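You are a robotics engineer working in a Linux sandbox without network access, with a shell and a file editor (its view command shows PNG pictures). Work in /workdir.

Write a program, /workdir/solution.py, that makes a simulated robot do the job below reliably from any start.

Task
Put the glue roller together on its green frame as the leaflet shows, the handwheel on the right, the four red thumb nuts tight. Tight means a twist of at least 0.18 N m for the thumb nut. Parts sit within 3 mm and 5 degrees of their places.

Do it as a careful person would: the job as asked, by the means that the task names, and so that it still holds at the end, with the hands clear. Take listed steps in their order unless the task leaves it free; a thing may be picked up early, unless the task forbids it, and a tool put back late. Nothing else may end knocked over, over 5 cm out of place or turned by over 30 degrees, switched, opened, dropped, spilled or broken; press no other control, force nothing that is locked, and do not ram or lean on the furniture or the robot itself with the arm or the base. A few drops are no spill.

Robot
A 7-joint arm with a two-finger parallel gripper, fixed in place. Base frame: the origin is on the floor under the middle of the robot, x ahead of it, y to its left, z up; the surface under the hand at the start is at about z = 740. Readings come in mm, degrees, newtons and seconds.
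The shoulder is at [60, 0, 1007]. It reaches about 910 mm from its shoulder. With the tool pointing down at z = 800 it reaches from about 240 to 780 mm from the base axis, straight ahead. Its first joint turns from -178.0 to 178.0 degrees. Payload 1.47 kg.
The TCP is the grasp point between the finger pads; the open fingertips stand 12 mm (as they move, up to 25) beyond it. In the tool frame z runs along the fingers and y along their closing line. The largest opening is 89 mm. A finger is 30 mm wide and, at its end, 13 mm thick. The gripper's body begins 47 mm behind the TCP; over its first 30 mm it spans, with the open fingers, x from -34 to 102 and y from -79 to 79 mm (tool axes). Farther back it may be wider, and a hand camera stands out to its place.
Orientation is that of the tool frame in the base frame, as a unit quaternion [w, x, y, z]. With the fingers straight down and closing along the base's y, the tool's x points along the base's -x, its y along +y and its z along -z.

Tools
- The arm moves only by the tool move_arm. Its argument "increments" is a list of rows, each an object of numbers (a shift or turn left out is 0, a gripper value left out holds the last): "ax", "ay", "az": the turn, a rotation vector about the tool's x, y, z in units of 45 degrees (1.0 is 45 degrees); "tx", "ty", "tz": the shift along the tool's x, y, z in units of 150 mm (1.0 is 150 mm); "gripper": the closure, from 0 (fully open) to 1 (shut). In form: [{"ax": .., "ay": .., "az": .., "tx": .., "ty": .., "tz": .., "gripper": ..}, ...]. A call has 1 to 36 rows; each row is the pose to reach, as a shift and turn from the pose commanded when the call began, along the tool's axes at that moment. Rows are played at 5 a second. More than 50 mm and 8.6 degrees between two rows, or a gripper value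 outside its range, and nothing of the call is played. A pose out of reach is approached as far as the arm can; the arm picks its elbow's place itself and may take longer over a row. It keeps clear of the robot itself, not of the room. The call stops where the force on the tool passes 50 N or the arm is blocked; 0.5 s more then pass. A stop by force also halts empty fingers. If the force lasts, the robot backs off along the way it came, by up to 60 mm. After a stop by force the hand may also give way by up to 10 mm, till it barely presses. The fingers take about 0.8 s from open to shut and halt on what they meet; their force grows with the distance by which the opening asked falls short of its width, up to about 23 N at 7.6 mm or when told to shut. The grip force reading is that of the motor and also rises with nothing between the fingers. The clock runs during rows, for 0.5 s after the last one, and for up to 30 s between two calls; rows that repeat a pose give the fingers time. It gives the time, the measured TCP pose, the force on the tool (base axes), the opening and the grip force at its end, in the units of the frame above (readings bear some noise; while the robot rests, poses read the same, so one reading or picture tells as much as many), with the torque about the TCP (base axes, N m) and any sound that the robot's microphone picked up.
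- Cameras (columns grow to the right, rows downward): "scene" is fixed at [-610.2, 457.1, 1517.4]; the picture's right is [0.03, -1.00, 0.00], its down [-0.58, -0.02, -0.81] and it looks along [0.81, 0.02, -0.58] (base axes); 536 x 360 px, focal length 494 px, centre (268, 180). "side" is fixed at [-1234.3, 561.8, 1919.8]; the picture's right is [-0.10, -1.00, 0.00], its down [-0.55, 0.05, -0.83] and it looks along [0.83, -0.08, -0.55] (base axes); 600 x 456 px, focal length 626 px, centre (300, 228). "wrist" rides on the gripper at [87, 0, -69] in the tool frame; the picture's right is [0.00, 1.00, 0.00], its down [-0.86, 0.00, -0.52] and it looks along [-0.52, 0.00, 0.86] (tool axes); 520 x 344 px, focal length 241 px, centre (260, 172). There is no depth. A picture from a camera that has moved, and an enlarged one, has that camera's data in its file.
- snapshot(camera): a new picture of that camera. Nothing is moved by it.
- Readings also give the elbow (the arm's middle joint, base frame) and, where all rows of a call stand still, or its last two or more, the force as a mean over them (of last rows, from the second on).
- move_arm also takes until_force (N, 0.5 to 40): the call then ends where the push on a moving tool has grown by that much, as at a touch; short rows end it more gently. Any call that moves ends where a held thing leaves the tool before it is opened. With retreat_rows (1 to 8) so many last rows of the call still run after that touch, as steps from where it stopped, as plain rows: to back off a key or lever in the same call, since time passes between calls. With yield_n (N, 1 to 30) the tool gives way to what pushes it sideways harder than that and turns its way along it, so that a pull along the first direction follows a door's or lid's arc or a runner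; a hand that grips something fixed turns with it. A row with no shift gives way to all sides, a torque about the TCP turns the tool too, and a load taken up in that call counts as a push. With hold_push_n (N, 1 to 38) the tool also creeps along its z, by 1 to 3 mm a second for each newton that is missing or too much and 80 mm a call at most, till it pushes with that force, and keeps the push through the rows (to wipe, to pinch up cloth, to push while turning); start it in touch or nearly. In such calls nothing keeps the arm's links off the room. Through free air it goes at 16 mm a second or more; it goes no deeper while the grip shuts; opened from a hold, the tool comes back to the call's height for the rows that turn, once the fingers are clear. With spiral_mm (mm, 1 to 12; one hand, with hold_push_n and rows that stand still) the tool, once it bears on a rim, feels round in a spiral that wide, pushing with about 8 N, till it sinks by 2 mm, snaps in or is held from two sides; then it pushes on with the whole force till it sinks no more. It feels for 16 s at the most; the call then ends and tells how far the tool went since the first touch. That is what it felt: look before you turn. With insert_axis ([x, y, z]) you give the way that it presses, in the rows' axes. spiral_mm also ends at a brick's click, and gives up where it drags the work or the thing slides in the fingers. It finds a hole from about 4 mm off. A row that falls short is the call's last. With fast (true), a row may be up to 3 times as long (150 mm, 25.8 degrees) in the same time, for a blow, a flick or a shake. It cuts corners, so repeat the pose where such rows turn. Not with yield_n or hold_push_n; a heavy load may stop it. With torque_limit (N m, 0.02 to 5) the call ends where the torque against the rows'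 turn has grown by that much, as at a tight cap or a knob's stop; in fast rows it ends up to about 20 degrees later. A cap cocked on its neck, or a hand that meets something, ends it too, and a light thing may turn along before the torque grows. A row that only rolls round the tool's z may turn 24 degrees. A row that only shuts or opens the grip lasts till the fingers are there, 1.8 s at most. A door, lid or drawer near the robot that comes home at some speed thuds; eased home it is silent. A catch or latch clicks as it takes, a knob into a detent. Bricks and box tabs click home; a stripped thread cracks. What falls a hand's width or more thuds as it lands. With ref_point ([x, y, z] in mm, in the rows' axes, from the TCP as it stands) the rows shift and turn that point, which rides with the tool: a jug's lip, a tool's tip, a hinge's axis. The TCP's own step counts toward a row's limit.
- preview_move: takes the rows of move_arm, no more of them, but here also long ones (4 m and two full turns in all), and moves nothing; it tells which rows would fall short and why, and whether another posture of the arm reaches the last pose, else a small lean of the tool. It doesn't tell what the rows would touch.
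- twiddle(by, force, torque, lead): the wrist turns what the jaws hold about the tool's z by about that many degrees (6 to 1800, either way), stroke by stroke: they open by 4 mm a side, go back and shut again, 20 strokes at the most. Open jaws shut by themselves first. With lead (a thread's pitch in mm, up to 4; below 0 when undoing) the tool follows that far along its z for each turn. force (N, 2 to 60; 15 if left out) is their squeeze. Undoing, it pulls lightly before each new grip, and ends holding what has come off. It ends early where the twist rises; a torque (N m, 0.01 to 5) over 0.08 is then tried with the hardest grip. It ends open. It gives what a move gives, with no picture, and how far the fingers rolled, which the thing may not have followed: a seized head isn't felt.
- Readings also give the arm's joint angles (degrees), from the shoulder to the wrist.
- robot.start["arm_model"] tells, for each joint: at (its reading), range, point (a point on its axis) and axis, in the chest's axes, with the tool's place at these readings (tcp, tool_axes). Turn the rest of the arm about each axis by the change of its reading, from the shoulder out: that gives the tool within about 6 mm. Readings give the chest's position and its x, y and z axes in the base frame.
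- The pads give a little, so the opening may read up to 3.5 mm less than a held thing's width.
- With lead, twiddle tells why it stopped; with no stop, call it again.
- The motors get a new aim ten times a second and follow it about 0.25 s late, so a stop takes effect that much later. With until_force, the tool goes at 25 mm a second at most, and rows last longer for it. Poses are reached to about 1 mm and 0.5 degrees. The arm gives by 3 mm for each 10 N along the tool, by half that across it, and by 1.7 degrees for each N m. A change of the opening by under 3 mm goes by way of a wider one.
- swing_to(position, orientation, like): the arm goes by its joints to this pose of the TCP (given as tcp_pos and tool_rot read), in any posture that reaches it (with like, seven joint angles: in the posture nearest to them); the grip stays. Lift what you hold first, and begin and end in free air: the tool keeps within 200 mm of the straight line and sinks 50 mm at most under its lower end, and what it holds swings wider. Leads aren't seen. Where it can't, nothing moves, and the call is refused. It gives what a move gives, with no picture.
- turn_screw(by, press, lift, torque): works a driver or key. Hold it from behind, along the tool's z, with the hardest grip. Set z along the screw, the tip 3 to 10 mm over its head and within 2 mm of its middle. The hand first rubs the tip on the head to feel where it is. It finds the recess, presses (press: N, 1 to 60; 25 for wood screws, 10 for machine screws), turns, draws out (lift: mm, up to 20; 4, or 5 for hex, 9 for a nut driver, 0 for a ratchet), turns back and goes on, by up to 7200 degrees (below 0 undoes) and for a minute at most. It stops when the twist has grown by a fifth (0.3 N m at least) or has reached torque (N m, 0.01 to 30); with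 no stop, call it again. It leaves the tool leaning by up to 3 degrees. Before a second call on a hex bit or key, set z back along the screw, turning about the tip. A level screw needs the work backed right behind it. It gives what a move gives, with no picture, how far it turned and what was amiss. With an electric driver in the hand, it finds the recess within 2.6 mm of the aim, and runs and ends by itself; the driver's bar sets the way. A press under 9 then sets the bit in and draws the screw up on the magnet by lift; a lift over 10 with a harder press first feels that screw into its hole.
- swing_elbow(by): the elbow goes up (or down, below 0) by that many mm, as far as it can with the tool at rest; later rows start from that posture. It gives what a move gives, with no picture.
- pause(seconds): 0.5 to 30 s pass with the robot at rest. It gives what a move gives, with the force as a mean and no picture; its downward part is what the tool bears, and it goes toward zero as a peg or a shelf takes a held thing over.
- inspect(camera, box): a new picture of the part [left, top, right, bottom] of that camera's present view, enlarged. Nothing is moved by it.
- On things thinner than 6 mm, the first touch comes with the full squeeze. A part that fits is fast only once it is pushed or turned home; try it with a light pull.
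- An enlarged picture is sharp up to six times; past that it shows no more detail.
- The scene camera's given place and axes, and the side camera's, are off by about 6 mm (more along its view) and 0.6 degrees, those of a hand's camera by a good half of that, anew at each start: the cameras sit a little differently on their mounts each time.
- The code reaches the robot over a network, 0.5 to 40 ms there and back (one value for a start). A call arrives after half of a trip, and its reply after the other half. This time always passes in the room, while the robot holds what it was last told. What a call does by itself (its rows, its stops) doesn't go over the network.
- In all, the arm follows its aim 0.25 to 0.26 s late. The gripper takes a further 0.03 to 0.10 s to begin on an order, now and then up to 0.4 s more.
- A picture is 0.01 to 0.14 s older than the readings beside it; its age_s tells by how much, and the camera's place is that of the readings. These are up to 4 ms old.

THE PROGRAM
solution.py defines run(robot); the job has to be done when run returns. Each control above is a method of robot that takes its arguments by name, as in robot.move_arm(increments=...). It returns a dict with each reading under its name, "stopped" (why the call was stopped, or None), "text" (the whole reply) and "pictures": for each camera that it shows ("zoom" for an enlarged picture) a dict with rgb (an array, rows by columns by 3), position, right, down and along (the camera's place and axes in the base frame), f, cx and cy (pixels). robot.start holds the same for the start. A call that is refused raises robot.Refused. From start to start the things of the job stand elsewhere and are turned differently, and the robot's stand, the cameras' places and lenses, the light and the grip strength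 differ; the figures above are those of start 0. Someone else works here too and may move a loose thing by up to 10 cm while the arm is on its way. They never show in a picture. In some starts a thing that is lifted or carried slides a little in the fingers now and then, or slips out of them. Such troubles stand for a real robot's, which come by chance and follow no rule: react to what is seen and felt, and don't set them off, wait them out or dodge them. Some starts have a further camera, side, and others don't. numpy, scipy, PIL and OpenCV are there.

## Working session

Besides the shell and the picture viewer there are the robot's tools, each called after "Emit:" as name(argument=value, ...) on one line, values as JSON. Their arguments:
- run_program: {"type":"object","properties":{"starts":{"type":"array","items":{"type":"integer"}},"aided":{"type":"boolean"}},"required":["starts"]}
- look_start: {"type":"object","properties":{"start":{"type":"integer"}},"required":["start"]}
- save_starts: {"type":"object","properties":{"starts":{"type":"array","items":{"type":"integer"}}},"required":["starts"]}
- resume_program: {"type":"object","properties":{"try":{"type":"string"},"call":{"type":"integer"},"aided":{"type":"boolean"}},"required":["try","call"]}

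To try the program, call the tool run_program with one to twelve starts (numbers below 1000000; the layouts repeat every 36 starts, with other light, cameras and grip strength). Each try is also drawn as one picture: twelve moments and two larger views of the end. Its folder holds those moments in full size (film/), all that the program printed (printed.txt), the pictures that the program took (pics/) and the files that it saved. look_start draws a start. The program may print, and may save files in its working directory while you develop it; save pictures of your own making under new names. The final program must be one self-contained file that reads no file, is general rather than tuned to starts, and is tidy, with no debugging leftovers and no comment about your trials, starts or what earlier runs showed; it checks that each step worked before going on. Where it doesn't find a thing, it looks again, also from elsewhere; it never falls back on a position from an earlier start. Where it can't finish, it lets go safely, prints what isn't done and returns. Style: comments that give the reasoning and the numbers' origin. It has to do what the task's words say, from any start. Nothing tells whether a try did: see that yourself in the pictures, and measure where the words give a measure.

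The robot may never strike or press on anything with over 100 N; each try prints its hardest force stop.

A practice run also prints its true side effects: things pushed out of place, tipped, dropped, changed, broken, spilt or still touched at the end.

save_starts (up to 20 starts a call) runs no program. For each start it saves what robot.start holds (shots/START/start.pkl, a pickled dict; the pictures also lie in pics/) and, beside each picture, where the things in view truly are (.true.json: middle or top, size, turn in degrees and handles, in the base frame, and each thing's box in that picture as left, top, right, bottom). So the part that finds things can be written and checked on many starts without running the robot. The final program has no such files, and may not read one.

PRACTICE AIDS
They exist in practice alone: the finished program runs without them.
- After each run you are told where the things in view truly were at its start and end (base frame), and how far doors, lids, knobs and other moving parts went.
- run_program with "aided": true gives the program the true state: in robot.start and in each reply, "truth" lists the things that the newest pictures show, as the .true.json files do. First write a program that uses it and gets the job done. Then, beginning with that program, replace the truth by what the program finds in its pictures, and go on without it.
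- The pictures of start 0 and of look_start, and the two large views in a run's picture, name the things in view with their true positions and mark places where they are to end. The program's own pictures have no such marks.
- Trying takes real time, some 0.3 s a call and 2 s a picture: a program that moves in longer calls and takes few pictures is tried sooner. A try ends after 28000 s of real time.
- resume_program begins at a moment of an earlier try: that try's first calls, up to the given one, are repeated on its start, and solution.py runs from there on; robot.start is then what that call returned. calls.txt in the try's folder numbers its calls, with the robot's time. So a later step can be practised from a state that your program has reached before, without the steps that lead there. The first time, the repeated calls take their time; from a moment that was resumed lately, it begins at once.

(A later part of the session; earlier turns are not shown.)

```bash
cd /workdir; cat src/70_skills.py
```

```text
# ---------------------------------------------------------------- taking and fitting parts

GIVE = .15         # mm that the arm gives sideways for each newton
TIGHT = .18        # N m, as the task asks
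TIGHTEN_TO = .3    # N m: a good margin over that, and about what the pads can pass on


class Fitter(Surveyor):
    """Takes parts, and sets them on their seats or down on the bench."""

    def shift(self, by, **options):
        """A move from the present aim; in touch with something, that is what counts."""
        return self.arm.move(pose(by) @ self.arm.aim, **options)

    def take(self, plan):
        arm, thing, grip = self.arm, plan.thing, plan.grip
        kind, T = thing.kind, thing.T @ grip.T
        thing.failed.append(grip.T)  # until it has proved itself
        arm.fingers(grip.width + 2 * plan.play)
        self.travel(raised(T, LIFT_OFF))
        self.last_look(thing)
        thing.examined = False
        if arm.move(raised(T, 30), stride=5, until_force=3) or (
                arm.move(T, stride=2.5, until_force=3) and norm((arm.at - T)[:3, 3]) > 1.5):
            note('met', d6(inv(T) @ arm.at), arm.force, arm.reply['wrist_torque'], d6(grip.T), heading_and_lean(T))
            raise Trouble(f"the fingers met something on the way to the {kind.name}")
        arm.fingers(0)
        if not arm.holds(grip.width):
            gap = arm.gap
            arm.fingers(grip.width + 2 * plan.play)
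            if gap < grip.width / 2:
                raise Lost([thing], f"the fingers found no {kind.name} between them")
            thing.strayed = True
            raise Trouble(f"the fingers closed to {gap:.0f} mm on the {kind.name}, not {grip.width:.0f}")
        self.held, self.width = thing, grip.width
        self.hold = self.centred(inv(arm.at) @ thing.T, inv(grip.T))
        self.carry(self.shift(30 * UP, stride=3, until_force=15))
        self.carry(arm.go(raised(T, LIFT_OFF), stride=10))
        thing.failed.clear()

    def drag(self, plan):
        """Presses the shut fingertips on a thing and slides it: they grip better than the bench does."""
        arm, thing = self.arm, plan.thing
        T = thing.T @ plan.grip.T
        arm.fingers(0)
        self.travel(raised(T, 50))
        thing.examined, thing.strayed = False, True
        if not arm.move(raised(T, -6), stride=2.5, until_force=3) or (arm.at - T)[2, 3] > 8:
            raise Trouble(f"the fingertips did not come down on the {thing.kind.name}")
        self.shift((plan.goal - thing.T)[:3, 3], stride=4, hold_push_n=6)
        note('dragged', (arm.at - T)[:3, 3], (plan.goal - thing.T)[:3, 3], arm.force)
        arm.lose_aim()
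        thing.T = pose((arm.at - T)[:3, 3] * [1, 1, 0]) @ thing.T
        self.shift(50 * UP, stride=6, until_force=15)

    def last_look(self, thing):
        """Someone may have moved the thing, or another next to it, while the hand was on its way."""
        kind, others = thing.kind, self.world.bodies(thing)
        view = self.shoot(thing.skin)
        seen = fit(kind.shape, thing.T, [view], (3, 2, 1.5), (3, 3, .1, .1, .1, 3), others)
        note('last look', d6(inv(thing.T) @ seen), agreement(kind, seen, [view], others), presence(kind, seen, view, others)); keep(view, [thing.body], 'last', others)
        if presence(kind, seen, view, others) < FOUND - .15 or norm((seen - thing.T)[:3, 3]) > 2.5:
            raise Lost([thing], f"the {kind.name} is no longer where it was seen")
        self.check_around(thing)

    @staticmethod
    def centred(hold, like):
        """The pads square a thing up between them: of its pose in the tool only
        x, z and the turn about y stay free; the rest is as in `like`."""
        turn = turn_of(hold @ inv(like))[1]
        T = spin(1, turn) @ like
        T[[0, 2], 3] = hold[[0, 2], 3]
        return T

    def holding(self):
        return self.held is not None and self.arm.holds(self.width)

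    def carry(self, stopped=None):
        """Checks, after a move, that the thing is still in the fingers and has come along."""
        if not self.holding():
            raise Trouble(f"the {self.held.kind.name} slipped out of the fingers")
        if stopped:
            raise Trouble(f"the {self.held.kind.name} caught on something: {stopped}")

    def check_hold(self):
        """Looks where the held thing now sits; returns whether it has slid or swung between
        the pads. One picture tells its depth poorly, so that takes a clearly better fit."""
        arm, kind = self.arm, self.held.kind
        view = self.shoot(place(arm.at @ self.hold, kind.shape.skin))
        record('hold', self, self.held, [view])

        def attempt(hold, spread, reaches=(4, 3, 2, 1.5, 1, 1, .7)):
            seen = fit(kind.shape, arm.at @ hold, [view], reaches, spread, axes=arm.at[:3, :3])
            return outline_share(kind.shape, seen, [view]), inv(arm.at) @ seen

        kept = attempt(self.hold, (.3, .3, .1, .05, .15, .05), (2, 1.5, 1, .7))
        nudged = attempt(self.hold, (1, .3, 1, .1, 1, .1), (3, 2, 1.5, 1, 1, .7))
        pivot = (0, 0, tip_depth(self.width) - 6)
        tries = [attempt(pose((0, 0, slide)) @ about(pivot, spin(1, swing)) @ self.hold, (5, .5, 3, .3, 8, .3))
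                 for swing in (0, 12, -12, 25, -25) for slide in (0, 6)]
        # Its weight may swing a thing down, but not up.
        lever = np.cross(arm.at[2, :3], place(self.hold, kind.centre) - pivot)[1]
        moved = best_of([t for t in tries if turn_of(t[1] @ inv(self.hold))[1] * lever > -40])
        slid = moved[0] > max(kept[0], nudged[0], .33) + .12
        note('in hand', slid, kept[0], nudged[0], moved[0], moved[0] and d6(moved[1] @ inv(self.hold)))
        self.hold = self.centred((moved if slid else kept)[1], self.hold)
        keep(view, [(kind.shape, arm.at @ self.hold)], 'hold')
        return slid

    def press_down(self, to, force=4):
        """Lowers the held thing's origin to that height; returns how far above it it stopped."""
        def height():
            return (self.arm.at @ self.hold)[2, 3] - to

        if height() < 12 or not self.shift(-(height() - 6) * UP, stride=3, until_force=force):
            self.shift(-height() * UP, stride=1, until_force=force)
        self.carry()
        return height()

    def offset_from(self, goal):
        return (self.arm.at @ self.hold - goal)[:3, 3] * [1, 1, 0]

    def home_in(self, goal, height):
        """Brings the held thing to that height over its goal. A move lands up
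        to a millimetre or two off, but the readings are true: the last
        stretch is made in steps, each of which takes out the miss of the one before."""
        self.carry(self.arm.go(raised(goal, height + 6) @ inv(self.hold), stride=8))
        for _ in range(3):
            note('home', self.offset_from(goal))
            self.carry(self.shift(-self.offset_from(goal) - 2 * UP, stride=1.5))
        note('homed', self.offset_from(goal))

    def feel_about(self, radius, back=np.zeros(3)):
        """Shifts by `back` and circles with a light push, so that the thing
        drops into a guide whose rim it stands on."""
        start = pose(back - UP) @ self.arm.aim  # 1 mm is a push of 3 N
        circle = [pose((x, y, 0)) @ start for x, y in ring((0, 0), radius, 12)]
        self.arm.play([start] * 2 + circle + circle[:1] + [start] * 3)

    def rock(self):
        """Tilts the held thing to and fro about its foot while it sinks, which
        squares it between the pads if it has jammed askew in its guide."""
        aim = self.arm.aim
        foot = min(self.hold[:3, 3], place(self.hold, 2 * self.held.kind.shape.middle), key=lambda p: place(aim, p)[2])
        swings = 7 * np.sin(np.arange(25) * np.pi / 6) * np.linspace(1, .4, 25)
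        self.arm.play([raised(aim @ about(foot, spin(1, a)), -.3 * i) for i, a in enumerate(swings)], until_force=12)
        self.arm.move(pose((self.arm.aim - aim)[:3, 3] * UP) @ aim, swing=2)

    def ease(self):
        """Gives way to what pushes the held thing aside."""
        push = self.arm.force * [1, 1, 0]
        if norm(push) > 1.5:
            self.shift(np.clip(GIVE * push, -1.5, 1.5))

    def insert(self, step, goal):
        """Lowers the held part onto its seat, feeling its way into the guides, and lets go."""
        arm, kind = self.arm, step.kind
        # The wiper is only 2 mm shorter than the posts are apart. Turned
        # askew it passes between them with 3 mm to spare at each end.
        askew = spin(2, 14 * (kind is WIPER))
        self.carry(self.travel(raised(goal, step.hover) @ askew @ inv(self.hold)))
        slid = self.check_hold()
        T = goal @ inv(self.hold)
        fall = self.world.space(self.held).lift_needed(hand_boxes(self.width, RELEASE_PLAY), T, .7)
        note('fall', fall)
        if fall > step.fall + 3 or slid and not arm.reaches(T, ease=1):
            raise Trouble(f"the {kind.name} has slid in the fingers too far to be seated")
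        if kind is WIPER:
            self.carry(arm.go(raised(goal, step.hover) @ askew @ inv(self.hold), stride=5))
            if self.press_down(goal[2, 3] + step.rise + 15, 2.5) > 6:
                note('met', d6(inv(goal) @ arm.at @ self.hold), arm.force, arm.reply['wrist_torque'], d6(inv(self.hold)))
                raise Trouble("the wiper bar does not pass between the posts")
            self.carry(arm.move(raised(T, step.rise + 15), swing=2))
            self.ease()
        else:
            self.home_in(goal, step.rise + 4)
        # A nut's thread starts 5 mm up; a part that is well down its guide slides on by itself.
        depth = fall + 1 if fall else -1.5
        enough = 7.5 if kind is NUT else max(depth + 3, min(step.fall, 6))
        for radius in (.6, .9, 1.3, .6, 1.8, 2.4, .9, 0):
            above = self.press_down(goal[2, 3] + depth, 4 + 3 * (radius > 1)) + depth
            note('down', d6(inv(goal) @ arm.at @ self.hold), self.world.frame.T[:3, :3].T @ arm.force)
            if above < enough or not radius:
                break
            on_rim = above > step.rise - 1.5
            self.feel_about(radius, -self.offset_from(goal) * on_rim)
            if not on_rim:
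                self.ease()
            if step.rise > 20 and kind.radius < 25 and step.rise - 20 < above < step.rise - 1.5 and radius > 1:
                self.rock()
        # If it is well within its guides, only the fingers may be what jams it. A look will tell.
        if above > step.rise - min(.3 * step.rise, 15):
            raise Trouble(f"the {kind.name} sticks {above:.0f} mm above its seat")
        self.let_go(goal)

    def set_down(self, goal):
        """Puts the held thing on the bench, by feel: level, if the hand has room to make up for a slide."""
        arm, kind, T = self.arm, self.held.kind, goal @ inv(self.hold)
        self.carry(self.travel(raised(T, LIFT_OFF)))
        self.check_hold()
        level = goal @ inv(self.hold)
        if arm.reaches(level, ease=1) and self.world.space(self.held).lift_needed(
                hand_boxes(self.width, RELEASE_PLAY), level, 1) < 4:
            T = level
        T = raised(T, kind.lowest(goal) - kind.lowest(T @ self.hold))
        self.carry(arm.go(raised(T, 40), stride=10))
        droop = kind.radius / 5 * (self.width < 4)  # held by one thin wall, a thing may hang 12 degrees askew
        if self.press_down((T @ self.hold)[2, 3] - 2, 3) > 9 + droop:
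            self.world.bench[cells(place(inv(self.world.frame.T) @ goal, kind.shape.skin))] = False
            raise Trouble(f"something is in the place where the {kind.name} was to be put down")
        self.let_go(goal)

    def let_go(self, T):
        """Opens the fingers, with the thing believed at T, and draws them up and away."""
        thing, arm = self.held, self.arm
        arm.fingers(self.width + 2 * RELEASE_PLAY)
        thing.T, self.held = T, None
        if self.shift(30 * UP, stride=3, until_force=6):
            raise Trouble(f"the fingers caught on the {thing.kind.name}")
        self.shift((LIFT_OFF - 30) * UP, stride=10, until_force=6)

    def check_seat(self, step, thing):
        """Looks from two sides how a part sits; one that has stuck is somewhere up its guide."""
        kind, goal, others = thing.kind, step.goal_for(thing, self.world), self.world.bodies(thing)
        thing.T, views, tries = goal, [], []
        for elevation in (60, 50, 75):
            views.append(self.look_at(thing.skin, elevation, thing, views))
            if len(views) > 1:
                tries = []
                for dz in np.arange(0, step.rise + 8, 8):
                    if best_of(tries)[0] < GOOD - .1:
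                        P = fit(kind.shape, raised(goal, dz), views, (5, 4, 3, 2, 1.5, 1, 1), GUIDED, others)
                        tries.append(((agreement(kind, P, views, others) or 0) - .05 * bool(dz), P))
                if best_of(tries)[0] > FOUND:
                    break
        match, seen = best_of(tries)
        note('seat', d6(inv(goal) @ seen), match, len(views)); keep(views[0], [(kind.shape, seen)], 'seat', others)
        if match < FOUND - .15:
            raise Lost([thing], f"the {kind.name} is not to be seen on its seat")
        seen = raised(seen, .5)  # bright edges bloom outward, which makes things look that much lower
        x, y, z = (seen - goal)[:3, 3]
        tilt = norm(turn_of(inv(goal) @ seen) * [1, 1, kind is not NUT])
        seated = np.hypot(x, y) < 2.8 and -3.5 < z < 2 and tilt < 4.5  # the seat itself keeps a part from being low
        thing.T, thing.examined = goal if seated else seen, True
        return seated

    def tighten(self, nut):
        """Screws a nut down its stud; returns the greatest twist that it was felt to bear."""
        arm = self.arm
        # The fingertips stay 8 mm over the bridge bar, and sink 3 mm in a call.
        spot = np.r_[nut.T[:2, 3], self.world.level + STEPS[-1].seat[2] + 8 + tip_depth(26)]
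        T = min((tool_pose(spot, heading) for heading in range(0, 360, 15)), key=lambda T: abs(arm.posture(T).twist))
        arm.fingers(42)
        self.travel(raised(T, 40))
        if arm.move(T, stride=2.5, until_force=3):
            raise Trouble("the fingers met something on the way to a thumb nut")
        twists = []
        for _ in range(8):  # a call makes two and a half turns, and the thread has five and a half
            stopped = arm.twiddle(by=1800, lead=1, torque=TIGHTEN_TO)
            note('twiddle', stopped, arm.reply.get('fingers rolled'), arm.reply.get('strokes'), arm.at[2, 3] - spot[2], arm.reply.get('sound'))
            if stopped:
                told = re.search(r"(\d\.\d+) N m", stopped)
                twists.append(TIGHTEN_TO if "torque asked" in stopped else float(told[1]) if told else 0)
                if twists[-1] > TIGHT + .06 or len(twists) == 4:
                    break
            arm.fingers(42)
            arm.go(tool_pose(spot, heading_and_lean(arm.at)[0]), stride=3)
        arm.fingers(42)
        self.shift(40 * UP, stride=4, until_force=6)
        return max(twists, default=0)
```

```bash
cd /workdir; cat src/80_job.py; cat dev/hook.py
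```

```text
# ---------------------------------------------------------------- the job

class Job(Fitter):
    """Works through the leaflet, and puts right what goes wrong on the way."""

    uncovered = None  # where the feed table last lay, perhaps on a missing part

    def begin(self):
        for _ in range(3):
            try:
                self.survey()
                self.uncovered = self.world.frame.middle
                return
            except (Trouble, self.robot.Refused) as trouble:
                print(f"survey: {trouble}")
        raise Failure("the bench could not be surveyed")

    def do(self, step):
        trouble, troubles = None, 0
        for _ in range(60):
            try:
                if trouble:
                    self.recover(trouble)
                    trouble = None
                if self.advance(step):
                    return
            except (Trouble, self.robot.Refused) as new:
                print(f"{step.kind.name}: {new}")
                trouble, troubles = new, troubles + (4 if isinstance(new, NoRoom) else 1)
                if troubles >= 12:
                    break
        raise Failure(f"the {step.kind.name} could not be fitted")

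    def advance(self, step):
        """One look or move toward a step; returns whether it is done."""
        world, kind = self.world, step.kind
        self.unwind()
        parts = [t for t in world.loose() if t.kind is kind]
        if not parts:
            self.find([kind], self.uncovered)
            if not any(t.kind is kind for t in world.loose()):
                raise Failure(f"no {kind.name} is to be seen")
            return False
        for thing in parts:
            if step.is_over_seat(thing, world) and (kind is NUT or not thing.examined):
                thing.home = self.check_seat(step, thing) if kind is not NUT else self.screw_on(step, thing)
                return thing.home
        unsure = [t for t in world.loose() if t.strayed]
        if unsure or not any(t.examined for t in parts):
            self.examine(min(unsure or parts, key=lambda t: t.kind.turns(t.T)))
            return False
        plan, to_seat = plan_step(self.arm, world, step)
        if not plan.thing.examined:
            self.examine(plan.thing)
            return False
        note('plan', plan.thing.kind.name, 'seat' if to_seat else 'aside', plan.play, plan.grip.width)
        origin = plan.thing.middle
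        if not plan.grip.width:
            self.drag(plan)
        elif to_seat:
            self.take(plan)
            self.insert(step, plan.goal)
        else:
            self.take(plan)
            self.set_down(plan.goal)
        if plan.thing.kind is FEED:
            self.look_under(origin)
        return False

    def look_under(self, spot):
        """The feed table may have hidden small parts, and those it lay on may have shifted."""
        world = self.world
        self.uncovered = spot
        under = [t for t in world.loose() if norm((t.middle - spot)[:2]) < FEED.radius + 15 and t.kind.radius < 25]
        world.things = [t for t in world.things if t not in under]
        if any(map(world.lacks, PARTS)):
            self.find([kind for kind in PARTS for _ in range(world.lacks(kind))], spot, fallen=False)

    def screw_on(self, step, nut):
        if not nut.examined:
            self.check_seat(step, nut)
        nut.examined = False
        twist = self.tighten(nut)
        if not self.check_seat(step, nut) or twist < TIGHT:
            raise Trouble(f"a thumb nut is not down and tight; it bore {twist:.2f} N m")
        return True

    def recover(self, trouble):
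        """Draws back, frees the hand, and finds what has gone astray."""
        arm, world, thing = self.arm, self.world, self.held
        lost = [t for t in getattr(trouble, "things", []) if t in world.things]
        near = lost[0].middle if lost else arm.at[:3, 3]
        world.things = [t for t in world.things if t not in lost]
        if thing and not self.holding():
            thing.T, self.held = arm.at @ self.hold, None
            for other in world.loose():  # it may have struck these
                if norm((other.middle - thing.middle)[:2]) < thing.kind.radius + other.kind.radius + 50:
                    other.examined, other.strayed = False, True
            if not any(step.kind is thing.kind and step.is_over_seat(thing, world) for step in STEPS):
                world.things.remove(thing)
                lost.append(thing)
        if arm.at[2, 3] < world.level + CRUISE + 60:
            self.shift(40 * UP, stride=3, until_force=15)
        if self.held:
            self.put_away()
        if lost:
            self.find([t.kind for t in lost], near)

    def put_away(self):
        """Sets the held thing down, as it is held, in a free place."""
        arm, world, thing = self.arm, self.world, self.held
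        space, boxes = world.space(thing), hand_boxes(self.width, RELEASE_PLAY)
        for goals in [goals for turns in range(3) for goals in free_places(arm, world, thing, turns)]:
            tools = np.array([goal @ inv(self.hold) for goal in goals])
            costs = posture_costs(arm, tools)
            for i in np.argsort(costs)[:np.isfinite(costs).sum()]:
                if space.lift_needed(boxes, tools[i], 1.5) < 4:
                    return self.set_down(goals[i])
        self.set_down(thing.T)

    def stand_clear(self):
        """Frees the hand, if it still holds something, and takes it up out of the way."""
        try:
            if self.holding():
                self.put_away()
            self.held = None
            if self.world:
                up, top = self.way_out(self.arm.aim, self.world.space())
                for T in [up, top, *filter(self.arm.reaches, [raised(top, 80)])]:
                    self.arm.go(T, stride=15)
                self.open_wide()
        except (Failure, self.robot.Refused) as trouble:
            print(f"Could not take the hand clear: {trouble}")


def run(robot):
    job, todo = Job(robot), list(STEPS)
    try:
        job.begin()
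        while todo:
            note('==', todo[0].kind.name, job.arm.reply['time'])
            job.do(todo[0])
            todo.pop(0)
        # Tightening one nut may have eased the other on its bridge bar.
        twists = [job.tighten(t) for t in job.world.things if t.kind is NUT]
        print("The glue roller is together; the thumb nuts bore", ", ".join(f"{t:.2f}" for t in twists), "N m.")
    except Exception as trouble:  # whatever it was, the hand still has to let go and stand clear
        note('TRACE', __import__('traceback').format_exc())
        print(f"Stopped: {trouble}. Not done:", ", ".join(s.kind.name for s in todo) or "the nuts' last check")
    job.stand_clear()
import pickle,time
np.set_printoptions(suppress=True,precision=2,linewidth=200)
KINDS={k.name:k for k in PARTS}
def true_pose(t):
    k=KINDS[t['name']]; return pose(t['centre'],(0,0,t['yaw']))@pose(-k.shape.middle)
WOODEN_RESTS=[CRADLE,REST_UNDER[WIPER],REST_UNDER[BRIDGE],FEED_REST]
def true_world(truth,F):
    W=World(Thing(FRAME,F))
    for t in truth:
        if t['name'] in KINDS: W.things.append(Thing(KINDS[t['name']],true_pose(t)))
    for k,p in zip([0,0,1,2,3],[(-280,-80),(-280,5),(0,120),(360,100),(400,-45)]): W.things.append(Thing(WOODEN_RESTS[k],F@pose((*p,0))))
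    W.clutter=place(F,[(x,158+z*.305,z) for x in range(-575,-140,5) for z in range(0,295,5)])
    W.walls=[(F[:3,1],F[:3,1]@F[:3,3]+295),(F[:3,0],F[:3,0]@F[:3,3]+726)]
    W.top=np.array([[-620,640],[-160,270.]])
    return W
def frame_of(truth):
    w=[t for t in truth if t['name']=='orange wiper bar'][0]
    return pose([*w['centre'][:2],740],(0,0,w['yaw']))@pose((0,-120,0))
NPIC=[0]
def keep(view,items,name,others=()):
    im=np.ascontiguousarray(np.clip(view.rgb/view.balance,0,255).astype('uint8'))
    for sh,T in items:
        P=place(T,sh.points[sh.edges_seen(place(inv(T),view.eye),900)]); P=P[view.shows(P,others)]
        for q in view.project(P): cv2.circle(im,(int(round(q[0]*8)),int(round(q[1]*8))),5,(255,0,255),-1,cv2.LINE_AA,3)
    cv2.imwrite(f'v{NPIC[0]:03d}_{name}.jpg',im[...,::-1]); note('#v',NPIC[0]); NPIC[0]+=1
def d6(T): return np.r_[T[:3,3],turn_of(T)].round(1).tolist()
def note(*a): print('  ',*[round(float(x),2) if isinstance(x,(float,np.floating)) else x for x in a])
_go=Arm.go
def _go2(self,goal,**o):
    a=self.aim.copy()
    try: return _go(self,goal,**o)
    except Trouble as e:
        note('GO FAILED',str(e),'from',a[:3,3],heading_and_lean(a),'to',goal[:3,3],heading_and_lean(goal),'posture',self.posture(goal),'at',self.at[:3,3],heading_and_lean(self.at),self.reply['joint angles'],self.force,self.gap); raise
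Arm.go=_go2

_read=Arm.read; STAT=dict(aside=0,swings=0,back=0)
def _read2(self,reply):
    r=_read(self,reply)
    if hasattr(self,'span'):
        STAT['aside']=max(STAT['aside'],round(self.elbow_aside())); STAT['back']=max(STAT['back'],round(float(self.posture(self.at).behind)))
        t=reply.get('text','')
        for l in t.split('\n'):
            if any(w in l.lower() for w in ('sound','heard','thud','crack','click')) and not l.startswith('truth'): note('SOUND',l[:150])
        if reply.get('stopped') and 'as much as was asked' not in reply['stopped'] and 'push' not in reply['stopped'] and 'touch' not in reply['stopped'] and 'twist' not in reply['stopped']: note('STOP',reply['stopped'][:170],'gap',self.gap,self.at[:3,3])
    return r
Arm.read=_read2
_re=Arm.raise_elbow
def _re2(self):
    a=self.elbow_aside(); _re(self)
    if a>70: STAT['swings']+=1; note('elbow',a,'->',self.elbow_aside())
Arm.raise_elbow=_re2
_survey=Surveyor.survey
def _survey2(self):
    _survey(self); note('found',len(self.world.things),'lacks',[k.name for k in PARTS if self.world.lacks(k)],d6(self.mount))
Surveyor.survey=_survey2
_find=Surveyor.find
def _find2(self,kinds,near,**o):
    old=list(self.world.things); _find(self,kinds,near,**o)
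    note('FIND',[k.name for k in kinds],'->',[(t.kind.name,d6(inv(self.world.frame.T)@t.T)) for t in self.world.things if t not in old])
Surveyor.find=_find2
_run=run
LOG=[]
def note(*a):
    s=' '.join(str(round(float(x),2) if isinstance(x,(float,np.floating)) else x) for x in a); LOG.append(s)
    with open('log.txt','a') as f: f.write(s+'\n')
_print=print
def print(*a): note('PRINT',*a); _print(*a)

import io,os
ALLK={k.name:k for k in PARTS+[FRAME]+WOODEN_RESTS}
def dump_state(job,path):
    W=job.world; th=lambda t:{**t.__dict__,'kind':t.kind.name}
    pickle.dump(dict(frame=th(W.frame),things=[th(t) for t in W.things],world={k:v for k,v in W.__dict__.items() if k not in('frame','things')},
        job={k:v for k,v in job.__dict__.items() if k in('mount','balance','uncovered')},arm={k:v for k,v in job.arm.__dict__.items() if k not in('robot','reply')}),open(path,'wb'))
def load_state(job,path):
    S=pickle.load(open(path,'rb'))
    def th(d):
        t=Thing(ALLK[d['kind']],d['T']); t.__dict__.update({**d,'kind':t.kind}); return t
    job.world=World(th(S['frame'])); job.world.things=[th(d) for d in S['things']]; job.world.__dict__.update(S['world']); job.__dict__.update(S['job']); job.arm.__dict__.update(S['arm'])
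NREC=[0]
def record(tag,job,what,views):
    W=job.world; th=lambda t:{**t.__dict__,'kind':t.kind.name}
    vs=[{**{k:v for k,v in w.__dict__.items() if k not in('rgb','maps','fingers')},'rgb':cv2.imencode('.png',np.clip(w.rgb/w.balance+.5,0,255).astype('uint8'))[1],'fingers':[(round(w.gap),T) for _,T in w.fingers]} for w in views]
    pickle.dump(dict(frame=th(W.frame),things=[th(t) for t in W.things],world={k:v for k,v in W.__dict__.items() if k not in('frame','things')},
        what=W.things.index(what) if isinstance(what,Thing) else [k.name for k in what],views=vs,at=job.arm.at,hold=job.hold,width=getattr(job,'width',0),truth=job.robot.truth),open(f'rec{NREC[0]:03d}_{tag}.pkl','wb'))
    note('#v rec',NREC[0]); NREC[0]+=1
_shoot=Hand.shoot
def _shoot2(self,*a,**k):
    v=_shoot(self,*a,**k); v.gap=self.arm.gap; return v
Hand.shoot=_shoot2
class Timed:
    def __init__(s,r): s.r=r; s.t=Counter(); s.n=Counter(); s.start=r.start; s.truth=None; s.Refused=r.Refused
    def __getattr__(s,k):
        def f(**a):
            t=time.time()
            try:
                r=getattr(s.r,k)(**a)
                if k=='inspect': s.truth=r.get('truth')
                return r
            finally: s.t[k]+=time.time()-t; s.n[k]+=1
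        return f
_do=Job.do; SKIP=[0]
def _do2(self,step):
    i=STEPS.index(step)
    if i<SKIP[0]: return
    dump_state(self,f'state{i}.pkl'); note('checkpoint',i,'call',sum(self.robot.n.values()),'real',round(time.time()-T0)); return _do(self,step)
Job.do=_do2
T0=time.time()
def run(robot):
    robot=Timed(robot)
    if 'RESUME' in globals():
        path,SKIP[0],start=RESUME; robot.start={**pickle.load(open(f'/workdir/shots/{start%36}/start.pkl','rb')),**{k:v for k,v in robot.start.items() if k!='pictures'}}
        Surveyor.survey=lambda self:load_state(self,f'/workdir/{path}/state{SKIP[0]}.pkl')
    try: _run(robot)
    finally: _print(STAT,round(time.time()-T0),{k:(robot.n[k],round(v)) for k,v in robot.t.items()})
_sw=Arm.swing_to
def _sw2(self,T):
    note('swing from',self.reply['joint angles'],self.at[:3,3]); _sw(self,T); note('swung to',self.reply['joint angles'],self.at[:3,3],T[:3,3],self.reply['stopped'])
Arm.swing_to=_sw2
```

```bash
cd /workdir; cat src/50_world.py
```

```text
# ---------------------------------------------------------------- room to move

BENCH_LEVEL = 740  # as the task gives it; the survey checks it
CRUISE = 200  # height of the lowest point on the way across: 30 over the studs
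CELL = 4      # of the bench's map, which is laid out in the frame's axes
BENCH_GRID = np.stack(np.meshgrid(np.arange(-900., 900, CELL), np.arange(-400., 500, CELL), 0), -1)[:, :, 0]


def cells(points):
    """The map's rows and columns at these points."""
    col, row = np.moveaxis(np.round((points - BENCH_GRID[0, 0])[..., :2] / CELL).astype(int), -1, 0)
    return np.clip(row, 0, len(BENCH_GRID) - 1), np.clip(col, 0, BENCH_GRID.shape[1] - 1)


class Thing:
    def __init__(self, kind, T):
        self.kind, self.T = kind, T
        self.examined = False  # measured from close by since it last moved
        self.strayed = False   # found again after it went missing, so it may lie any way up
        self.home = False      # seen on its seat
        self.failed = []       # grips that did not work on it where it lies

    @property
    def body(self):
        return self.kind.shape, self.T

    @property
    def middle(self):
        return place(self.T, self.kind.shape.middle)

    @property
    def skin(self):
        return place(self.T, self.kind.shape.skin)


def crossing(boxes, points, way):
    """How far along `way` the boxes can be shifted and still hold one of the
    points; 0 if they meet none from where they are on."""
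    way = np.where(np.abs(way) < 1e-4, 1e-4, way)
    q = np.ascontiguousarray((points / way).T, np.float32)
    ends = np.sort(boxes / way[:, None], axis=2).astype(np.float32)
    enter = reduce(np.maximum, [q[k] - ends[:, k, 1:] for k in range(3)])
    leave = reduce(np.minimum, [q[k] - ends[:, k, :1] for k in range(3)])
    return leave[enter < leave].max(initial=0)


class Space:
    """Obstacles: points on things, the bench top, and walls (normal, offset)."""
    CORNERS = np.array(list(itertools.product((0, 1), repeat=3)))

    def __init__(self, points, level, walls):
        self.points, self.level, self.walls = np.asfortranarray(points), level, walls

    def near(self, spot, radius=300):
        return Space(self.points[norm(self.points[:, :2] - spot[:2], axis=1) < radius], self.level, self.walls)

    def distance_to_line(self, a, b):
        """From the nearest of the points that stand high enough to matter."""
        points = self.points[self.points[:, 2] > min(a[2], b[2]) - FOREARM_ROOM] - a
        share = np.clip(points @ (b - a) / norm(b - a) ** 2, 0, 1)
        return norm(points - share[:, None] * (b - a), axis=1).min(initial=np.inf)

    def lift_needed(self, boxes, T, margin):
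        """How far the boxes, posed at T, must be raised to be free there and above."""
        corners = place(T, boxes[:, [0, 1, 2], self.CORNERS].reshape(-1, 3))
        if any((corners @ normal).max() > offset - 2 * margin for normal, offset in self.walls):
            return np.inf
        low, high = corners.min(0), corners.max(0)
        x, y, z = self.points.T
        reach = 2 * margin
        under = (x > low[0] - reach) & (x < high[0] + reach) & (y > low[1] - reach) & (y < high[1] + reach)
        points = (self.points[under & (z > low[2] - reach)] - T[:3, 3]) @ T[:3, :3]
        return max(self.level + 1 - low[2], crossing(boxes + [-margin, margin], points, T[2, :3]))

    def free(self, boxes, T, margin):
        return self.lift_needed(boxes, T, margin) <= 0


class World:
    """Where everything is believed to be."""

    def __init__(self, frame):
        self.frame = frame
        self.things = []
        self.clutter = np.zeros((0, 3))  # points on whatever else stands on the bench
        self.walls = []
        self.bench = np.zeros(BENCH_GRID.shape[:2], bool)  # where the bare top has been seen
        self.top = None                  # the bench top's x and y ranges, in the frame's axes
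        self.leaflet = np.full(BENCH_GRID.shape[1], 1e4)  # the y of its foot at each x of the grid

    @property
    def level(self):
        return self.frame.T[2, 3]

    def bodies(self, *but):
        return [t.body for t in [self.frame] + self.things if t not in but]

    def loose(self, *but):
        return [t for t in self.things if t.kind.handles and not t.home and t not in but]

    def lacks(self, kind):
        return kind.count - sum(t.kind is kind for t in self.things)

    def on_top(self, spots):
        """Which of these places (x, y) lie on the bench top and not behind the leaflet's foot."""
        local = (spots[:, :2] - self.frame.T[:2, 3]) @ self.frame.T[:2, :2]
        before = local[:, 1] < np.interp(local[:, 0], BENCH_GRID[0, :, 0], self.leaflet)
        return before & ((local > self.top[:, 0]) & (local < self.top[:, 1])).all(1)

    def clashes(self, new):
        """Whether a supposed thing would take much the same room as a known one."""
        def within(a, b):
            shape, points = b.kind.shape, place(inv(b.T), a.skin)
            if not b.kind.handles:
                return (shape.distance(points) < -1).mean()
            return ((points > shape.low - 1) & (points < shape.high + 1)).all(1).mean() * bool(a.kind.handles)

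        return any(max(within(new, t), within(t, new)) > .2 for t in [self.frame] + self.things
                   if norm(t.middle - new.middle) < t.kind.radius + new.kind.radius + 60)

    def space(self, *but):
        points = [t.skin for t in [self.frame] + self.things if t not in but]
        return Space(np.vstack(points + [self.clutter]), self.level, self.walls)

    def over(self, kind, T, things):
        """Those that reach over a thing lying at T, or into its place, rather than lie under it."""
        back, found = inv(T), []
        for other in things:
            if norm((other.middle - T[:3, 3])[:2]) < kind.radius + other.kind.radius + 40:
                points = place(back, other.skin - 2 * UP)  # less 2 mm for what merely touches
                above, below = [kind.shape.hides(place(back, T[:3, 3] + a * 1e4 * UP), points).sum() for a in SIDES]
                if above > 2 + below / 4:
                    found.append(other)
        return found

    def pinned(self, thing, *but):
        """Whether another lies on it. Two that seem to lie on each other only touch."""
        on_it = self.over(thing.kind, thing.T, self.loose(thing, *but))
        return any(not self.over(other.kind, other.T, [thing]) for other in on_it)

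    def roofed(self, thing):
        """Whether a fitted part stands over it, which lifting it would throw off its seat."""
        return bool(self.over(thing.kind, thing.T, [t for t in self.things if t.home]))

    def vacant(self, kind, T, *but):
        """Whether, seen from above, no loose thing comes within a few millimetres of one lying at T."""
        outline = KDTree(place(T, kind.shape.skin)[:, :2])
        return all(outline.query(t.skin[:, :2], distance_upper_bound=5)[0].min() > 5 for t in self.loose(*but))

    def touching(self, thing, within):
        """The other loose things that come so near it."""
        return [t for t in self.loose(thing) if thing.kind.shape.distance(place(inv(thing.T), t.skin)).min() < within]

    def room(self, usable, *but):
        """For each cell of the map, how far it is to one that is not usable or has something on it."""
        bare = usable.astype(np.uint8)
        bare[cells(place(inv(self.frame.T), self.space(*but).points))] = 0
        return cv2.distanceTransform(bare, cv2.DIST_L2, 5) * CELL


# ---------------------------------------------------------------- grips

RELEASE_PLAY = 3.5  # the pads give by up to 1.75 a side; as much again frees the thing
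LIFT_OFF = 85       # straight up by this much clears a standing spacer


class Grip:
    """The tool's pose in a thing's axes, and the width held."""

    def __init__(self, T, width):
        self.T, self.width = T, width


@lru_cache(None)
def grips(kind):
    """All ways to lay the pads on the kind's handles: tool poses, widths and costs. A good
    one has much of the pad on the face, with the thing's weight hanging right under it."""
    found = []
    for handle, width, half, (low, high) in kind.handles:
        face = np.array([(u, 0, z) for u in np.linspace(-half, half, 2 * int(half) + 1)
                         for z in np.linspace(low, high, int(high - low) + 1)])
        face, tip = place(handle, face), tip_depth(width)
        for flip, tilt in itertools.product((0, 180), range(0, 360, 10)):
            R = handle @ spin(2, flip) @ spin(1, tilt) @ DOWN
            local, centre = place(inv(R), face), place(inv(R), kind.centre)
            x, z = local[:, 0], local[:, 2]
            shifts = [s for s in range(-70, 71, 5 if half < 20 else 7) if x.min() - 9 < centre[0] + s < x.max() + 9]
            for shift, bite in itertools.product(shifts, (3.5, 4.8, 7, 10, 14, 19, 26)):
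                under = np.abs(x - centre[0] - shift) <= 15
                depth = z[under].min() + bite
                touch = under & (z <= depth - .5)
                if touch.sum() < 12 or depth > z[under].max() + 15:
                    continue
                area = touch.sum() * (bite if low == high else 1)
                lever = norm([x[touch].mean() - centre[0], shift / 2, centre[1]])
                cost = 60 / np.sqrt(area) + 12 / bite + lever / (4 + np.hypot(x[touch].std(), z[touch].std()))
                found.append((R @ pose((centre[0] + shift, 0, depth - tip)), width, cost))
    return [np.array(column) for column in zip(*found)]


def posture_costs(arm, tools, lift=LIFT_OFF):
    """Upright, untwisted and well bent suits the wrist best; past 62 degrees of lean it would meet the bench."""
    lean = np.degrees(np.arccos(np.clip(-tools[:, 2, 2], -1, 1)))
    fine = lean < 62
    fine[fine] = arm.reaches(tools[fine]) & arm.reaches(raised(tools[fine], lift))
    costs = np.full(len(tools), np.inf)
    _, twist, _, bend = arm.posture(tools[fine])
    costs[fine] = lean[fine] / 15 + (twist / 120) ** 2 + np.maximum(LEAST_BEND - bend, 0)
    return costs


class Plan:
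    """Take a thing by this grip with the fingers `play` wider a side, and
    bring it to the goal. With a grip of no width it is dragged there."""

    def __init__(self, thing, grip, play, goal):
        self.thing, self.grip, self.play, self.goal = thing, grip, play, goal


class Mover:
    """Plans moves of one thing from where it lies, for a step or else to put it down."""

    def __init__(self, arm, thing, space, step=None):
        self.arm, self.thing, self.space, self.here = arm, thing, space, space.near(thing.T[:3, 3])
        self.fall, self.lift = (step.fall, max(step.hover, LIFT_OFF)) if step else (0, LIFT_OFF)
        tools, widths, costs = grips(thing.kind)
        costs = costs + posture_costs(arm, thing.T @ tools)
        failures = sum((norm(tools[:, :3, 3] - T[:3, 3], axis=1) < 15) & (np.abs(tools[:, :3, 1] @ T[:3, 1]) > .8)
                       for T in thing.failed)
        costs += np.where(failures < 3, 8 * failures, np.inf)
        costs += 3 * sum(tools[:, :3, 2] @ T[:3, 2] > .99 for T in thing.failed)  # or the way in was at fault
        if step:  # held by one wall, a thing droops too much to be fitted
            costs[np.abs((tools[:, :3, 1] * tools[:, :3, 3]).sum(1)) > 20] = np.inf
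        if step and thing.kind is NUT:  # the tool's z has to be the thread's axis
            costs[(tools[:, 2, 2] > -.999) | (norm(tools[:, :2, 3], axis=1) > .1)] = np.inf
        usable = np.isfinite(costs)
        self.tools, self.costs = tools[usable], costs[usable]
        self.options = list(map(Grip, self.tools, widths[usable].tolist()))
        self.rooms = {}

    def room_to_take(self, grip):
        """How much wider than the thing the fingers can come down, and the cost of that little."""
        if grip not in self.rooms:
            T, skin = self.thing.T @ grip.T, place(inv(grip.T), self.thing.kind.shape.skin)
            slant = int(abs(T[2, 1]) * 8)  # fingers that close at a slant still rise straight up
            room = None, np.inf
            for play, margin, cost in ((2, 1, 9), (3.5, 2, 3), (5, 3.5, 1), (8, 6, 0)):
                if not self.here.free(hand_boxes(grip.width, play + slant), T, margin) or crossing(
                        hand_boxes(grip.width + 2 * play) + [-1, 1], skin, -UP):
                    break
                room = play + slant, cost
            self.rooms[grip] = room if room[0] and self.arm.clears(T, self.space) else (None, np.inf)
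        return self.rooms[grip]

    def plan(self, goals):
        """The best grip that has room at the thing and at one of the goals, or None."""
        costs = np.array([self.costs + posture_costs(self.arm, goal @ self.tools, self.lift) for goal in goals])
        there = [self.space.near(goal[:3, 3]) for goal in goals]
        best, least = None, np.inf
        for k in np.argsort(costs, axis=None):
            g, i = divmod(k, len(self.options))
            if costs[g, i] >= least:
                break
            grip = self.options[i]
            play, cost = self.room_to_take(grip)
            if costs[g, i] + cost < least:
                T, boxes = goals[g] @ grip.T, hand_boxes(grip.width, RELEASE_PLAY)
                short, snug = [there[g].lift_needed(boxes, T, margin) for margin in (1.5, 4)]
                cost += costs[g, i] + (short > 0) + short / 4 + 3 * (snug > short + 4)
                if short <= self.fall and cost < least and self.arm.clears(raised(T, short), self.space):
                    best, least = Plan(self.thing, grip, play, goals[g]), cost
        return best


def merit_of_places(arm, world, spots, room):
    """Of spots in the frame's axes: room for the hand all round, far
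    from the bench's edges, neither at arm's length nor close in."""
    tools = np.array([tool_pose(p, 0) for p in place(world.frame.T, spots * [1, 1, 0] + LIFT_OFF * UP)])
    edge = np.abs(spots[:, :2, None] - world.top).min((1, 2))
    strain = np.maximum(np.abs(arm.posture(tools).stretch - .65) - .2, 0)
    return np.minimum(room, 70) + np.minimum(edge, 140) / 2 - 400 * strain


def free_places(arm, world, thing, turns, without=()):
    """For each of the best places to put a thing down, the poses it may have there, so
    many turns from upright: on bare bench, with room round it and within easy reach.
    A roller needs a cradle."""
    kind, F = thing.kind, world.frame.T
    postures = [side for side in kind.sides if kind.turns(side) == turns]
    if not postures:
        return []
    if kind.rolls:
        cradles = [raised(t.T, kind.rest) for t in world.things if t.kind is CRADLE]
        return [[T, T @ spin(2, 180)] for T in cradles if not world.over(kind, T, world.loose(thing, *without))]
    distance = world.room(world.bench, thing, *without)
    spots = BENCH_GRID[::3, ::3][distance[::3, ::3] > 12]
    poses = [spin(2, heading) @ side for side in postures for heading in range(0, 360, 30)]
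    footprints = [np.unique(np.round(place(T, kind.shape.skin) * [1, 1, 0] / 6), axis=0) * 6 for T in poses]
    room = np.array([distance[cells(spots[:, None] + footprint)].min(1) for footprint in footprints]).T
    merit = merit_of_places(arm, world, spots, room.max(1))
    best = []
    for i in np.argsort(norm(place(F, spots) - thing.middle, axis=1) / 40 - merit):
        if room[i].max() > 12 and len(best) < 8 and all(norm(spots[i] - spots[k]) > 60 for k in best):
            best.append(i)
    return [[F @ pose(spots[i]) @ T for T, r in zip(poses, room[i]) if r > max(12, .5 * room[i].max())] for i in best]


def plans_aside(arm, world, thing, turns, without=()):
    """Moves that leave the thing in a free place, so many turns from upright:
    the best one to each place, then the next best."""
    mover, places = Mover(arm, thing, world.space(thing, *without)), free_places(arm, world, thing, turns, without)
    for _ in range(2):
        for goals in places:
            plan = mover.plan(goals) if goals else None
            goals[:] = [goal for goal in goals if plan and goal is not plan.goal]
            if plan:
                yield plan


def better_places(arm, world, thing, without):
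    """For each way that a thing can slide along the bench, the shift that
    leaves it best placed, if that is with room round it; the best first."""
    kind, F, skin = thing.kind, world.frame.T, thing.skin
    space = world.space(thing, *without)
    distance = world.room(world.on_top(place(F, BENCH_GRID.reshape(-1, 3))).reshape(world.bench.shape), thing, *without)

    def merit(shift):
        room = distance[cells(place(inv(F), skin + shift))].min()
        return merit_of_places(arm, world, place(inv(F), [thing.middle + shift]), room)[0] if room > 14 else -np.inf

    def gap(shift):
        points = space.near(thing.middle + shift, kind.radius + 40).points
        return kind.shape.distance(place(inv(thing.T), points - shift)).min(initial=1)

    def slides(shift):  # it may go on grazing what it touches now
        return gap(shift) > gap(0 * UP) - 1 and world.on_top(skin + shift).all()

    found = [best_of((merit(shift) - norm(shift) / 20, shift)
                     for shift in itertools.takewhile(slides, np.outer(np.arange(10, 300, 10), way)))
             for way in ring((0, 0), 1, 24) @ F[:3, :2].T]
    found = [(gain, shift) for gain, shift in found if shift is not None and gain > merit(0 * UP) + 8]
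    return [shift for _, shift in sorted(found, key=lambda f: -f[0])]


def plan_drag(arm, world, thing, without=()):
    """Where the fingers have no room round a thing, their shut tips may still press on
    its top and slide it to a place where they have. That may take several pulls."""
    kind, boxes, space = thing.kind, hand_boxes(0), world.space(thing, *without)
    shifts = [] if kind.rolls or kind.lowest(thing.T) > world.level + 18 else better_places(arm, world, thing, without)
    if not shifts:
        return None

    def clear(T):
        return (arm.reaches(T) and arm.reaches(raised(T, 50), ease=1)
                and space.free(boxes, raised(T, 2), 2) and arm.clears(T, space))

    size, tools = kind.shape.high - kind.shape.low, []
    along = sorted((d for d in range(-60, 61, 20) if abs(d) < size.max() / 2 - 8), key=abs)
    for lean, d, heading in itertools.product((0, 10, -10, 20, -20), along, range(0, 360, 30)):
        spot = place(thing.T, kind.centre) + d * thing.T[:3, size.argmax()] * [1, 1, 0] - 30 * UP
        T = tool_pose(spot, bearing(world.frame.T[:, 0]) + heading, (0, lean, 0))
        T = T @ pose((13 * np.sign(lean), 0, -tip_depth(0)))  # a leaning tip presses with its corner
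        tools.append(raised(T, Space(thing.skin, world.level, []).lift_needed(boxes, T, 0)))

    def first_pull(steps):
        """The press that gets farthest through these shifts, and how far, if others can take over from there."""
        best = 0, None
        for T in tools:  # a less central or upright press has to get clearly farther
            if best[0] < len(steps) and all(clear(pose(steps[k]) @ T) for k in (0, min(best[0] + 2, len(steps) - 1))):
                best = best_of([best, (len(list(itertools.takewhile(lambda step: clear(pose(step) @ T), steps))), T)])
        n, T = best
        if n == len(steps) or n > 4 and first_pull(steps[n - 1:]):
            return Plan(thing, Grip(inv(thing.T) @ T, 0), 0, pose(steps[n - 1]) @ thing.T)

    for shift in shifts[:3]:
        end = pose(shift) @ kind.squared(thing.T)
        mover = Mover(arm, Thing(kind, raised(end, world.level - kind.lowest(end))), space)
        if any(mover.room_to_take(grip)[0] for grip in mover.options):
            if plan := first_pull(np.linspace(0 * UP, shift, round(norm(shift) / 10) + 1)):
                return plan
    return None


def plan_step(arm, world, step):
    """The next move toward a step: its part to the seat if that can be done at once,
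    else the part to a free place for a fresh grip, else out of the way with what
    hinders either, else a drag. Returns the plan and whether it ends on the seat."""
    kind, seat = step.kind, world.frame.T @ pose(step.seat)
    parts = sorted((t for t in world.loose() if t.kind is kind), key=lambda t: (not t.examined, kind.turns(t.T)))

    def liftable(thing, without):
        return not world.pinned(thing, *without) and not world.roofed(thing)

    def to_seat(thing, *without):
        if liftable(thing, without) and world.vacant(kind, seat, thing, *without):
            return Mover(arm, thing, world.space(thing, *without), step).plan([seat @ S for S in kind.symmetries])

    def moves(thing, most_turns, without):
        """To free places, the more upright ones first. One move makes one turn at most."""
        if liftable(thing, without):
            for turns in range(max(thing.kind.turns(thing.T) - 1, 0), most_turns + 1):
                yield from plans_aside(arm, world, thing, turns, without)

    def aside(thing, *without):
        plans = moves(thing, thing.kind.turns(thing.T), without)
        return next((plan for plan in plans if norm((plan.goal - thing.T)[:3, 3]) > 40), None)

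    def drag(thing, *without):
        if not world.pinned(thing, *without):
            return plan_drag(arm, world, thing, without)

    def for_fresh_grip(thing, *without):
        """A move that leaves the part a turn more upright, or where the next move gets on."""
        turns = kind.turns(thing.T)
        for plan in moves(thing, turns, without):
            after = Thing(kind, plan.goal)
            if turns == 0:
                gets_on = to_seat(after, thing, *without)
            else:
                gets_on = kind.turns(plan.goal) < turns or any(moves(after, turns - 1, (thing, *without)))
            if gets_on:
                return plan

    def hindrances(move, thing):
        """The fewest loose things that must go for the move to work. The hand needs about 130 mm round it."""
        near = world.touching(thing, 130 + 150 * (move is drag))
        near += [t for t in world.touching(Thing(kind, seat), 130) if move is to_seat and t not in near + [thing]]
        if not near or not move(thing, *near):
            return []
        for other in sorted(near, key=lambda t: -norm(t.middle - thing.middle)):
            if move(thing, *(t for t in near if t is not other)):
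                near.remove(other)
        return near

    def making_way(move, thing, tried=()):
        """A move that takes something out of the way of this one for good, or out of the way of that."""
        def helps(plan):
            if plan:
                other, before = plan.thing, plan.thing.T
                other.T = plan.goal
                works = move(thing, *(t for t in hindering if t is not other))
                other.T = before
                return works

        hindering = hindrances(move, thing)
        attempts = [moves(t, t.kind.turns(t.T), ()) for t in hindering] + [map(drag, hindering)]
        deeper = (making_way(aside, t, (*tried, thing, *hindering)) for t in hindering if t not in tried)
        return next(itertools.chain(filter(helps, itertools.chain(*attempts)), filter(None, deeper)), None)

    # A tumbled part is better set upright first: straight to its seat, the hand would lean far
    # over. One that is hard to take is better put down first too, as more grips will do for that.
    ways = sorted(itertools.product((to_seat, for_fresh_grip), parts),
                  key=lambda way: way[0] is to_seat and (kind.turns(way[1].T) > 0 or len(way[1].failed) > 1))
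    for move, thing in ways:
        if plan := move(thing):
            return plan, move is to_seat
    for move, thing in ways + list(itertools.product((drag, aside), parts)):
        if plan := move in (drag, aside) and move(thing) or making_way(move, thing):
            return plan, False
    raise NoRoom(parts + [t for part in parts for t in world.touching(part, 15) if t not in parts],
                 f"there is no room to take hold of the {kind.name} and seat it")


# ---------------------------------------------------------------- the leaflet's steps

class Step:
    """One part and its seat in the frame's axes.
    entry: the height of the part's origin at which it first meets a guide
    fall: how far it may slide down its guide by itself, where the hand can't follow"""

    def __init__(self, kind, seat, entry, fall=0):
        self.kind, self.seat, self.fall = kind, np.array(seat, float), fall
        self.rise = entry - seat[2]
        self.hover = max(self.rise + 10, 179 - seat[2])  # it arrives 10 mm over the studs

    def goal_for(self, thing, world):
        """Of the seat's poses that look alike, the one turned most as the thing is."""
        goals = [world.frame.T @ pose(self.seat) @ S for S in self.kind.symmetries]
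        return min(goals, key=lambda goal: norm(turn_of(inv(goal) @ thing.T)))

    def is_over_seat(self, thing, world):
        """Whether a thing is on this seat or in the guides that lead to it."""
        goal = self.goal_for(thing, world)
        x, y, z = (thing.T - goal)[:3, 3]
        return np.hypot(x, y) < 5 and z < self.rise + 12 and norm(turn_of(inv(goal) @ thing.T)) < 25


def both_sides(kind, z, entry, fall=0):
    return [Step(kind, (85 * a, 0, z), entry, fall) for a in SIDES]


STEPS = (both_sides(BRASS, 29, 144, 44) + [Step(TROUGH, (0, 0, 12), 17)]
         + [Step(STEEL, (0, 0, 49), 54)]
         + [Step(FEED, (0, -80, 66), 72), Step(WIPER, (0, 28.5, 46), 67, 10)]
         + both_sides(SPACER, 49, 144) + [Step(RUBBER, (0, 0, 123), 128)]
         + both_sides(BLACK, 123, 144, 4) + both_sides(BRIDGE, 144.7, 169)
         + [Step(NUT, (85 * a, 33 * b, 153.7), 169) for a, b in ((-1, -1), (-1, 1), (1, -1), (1, 1))])
```

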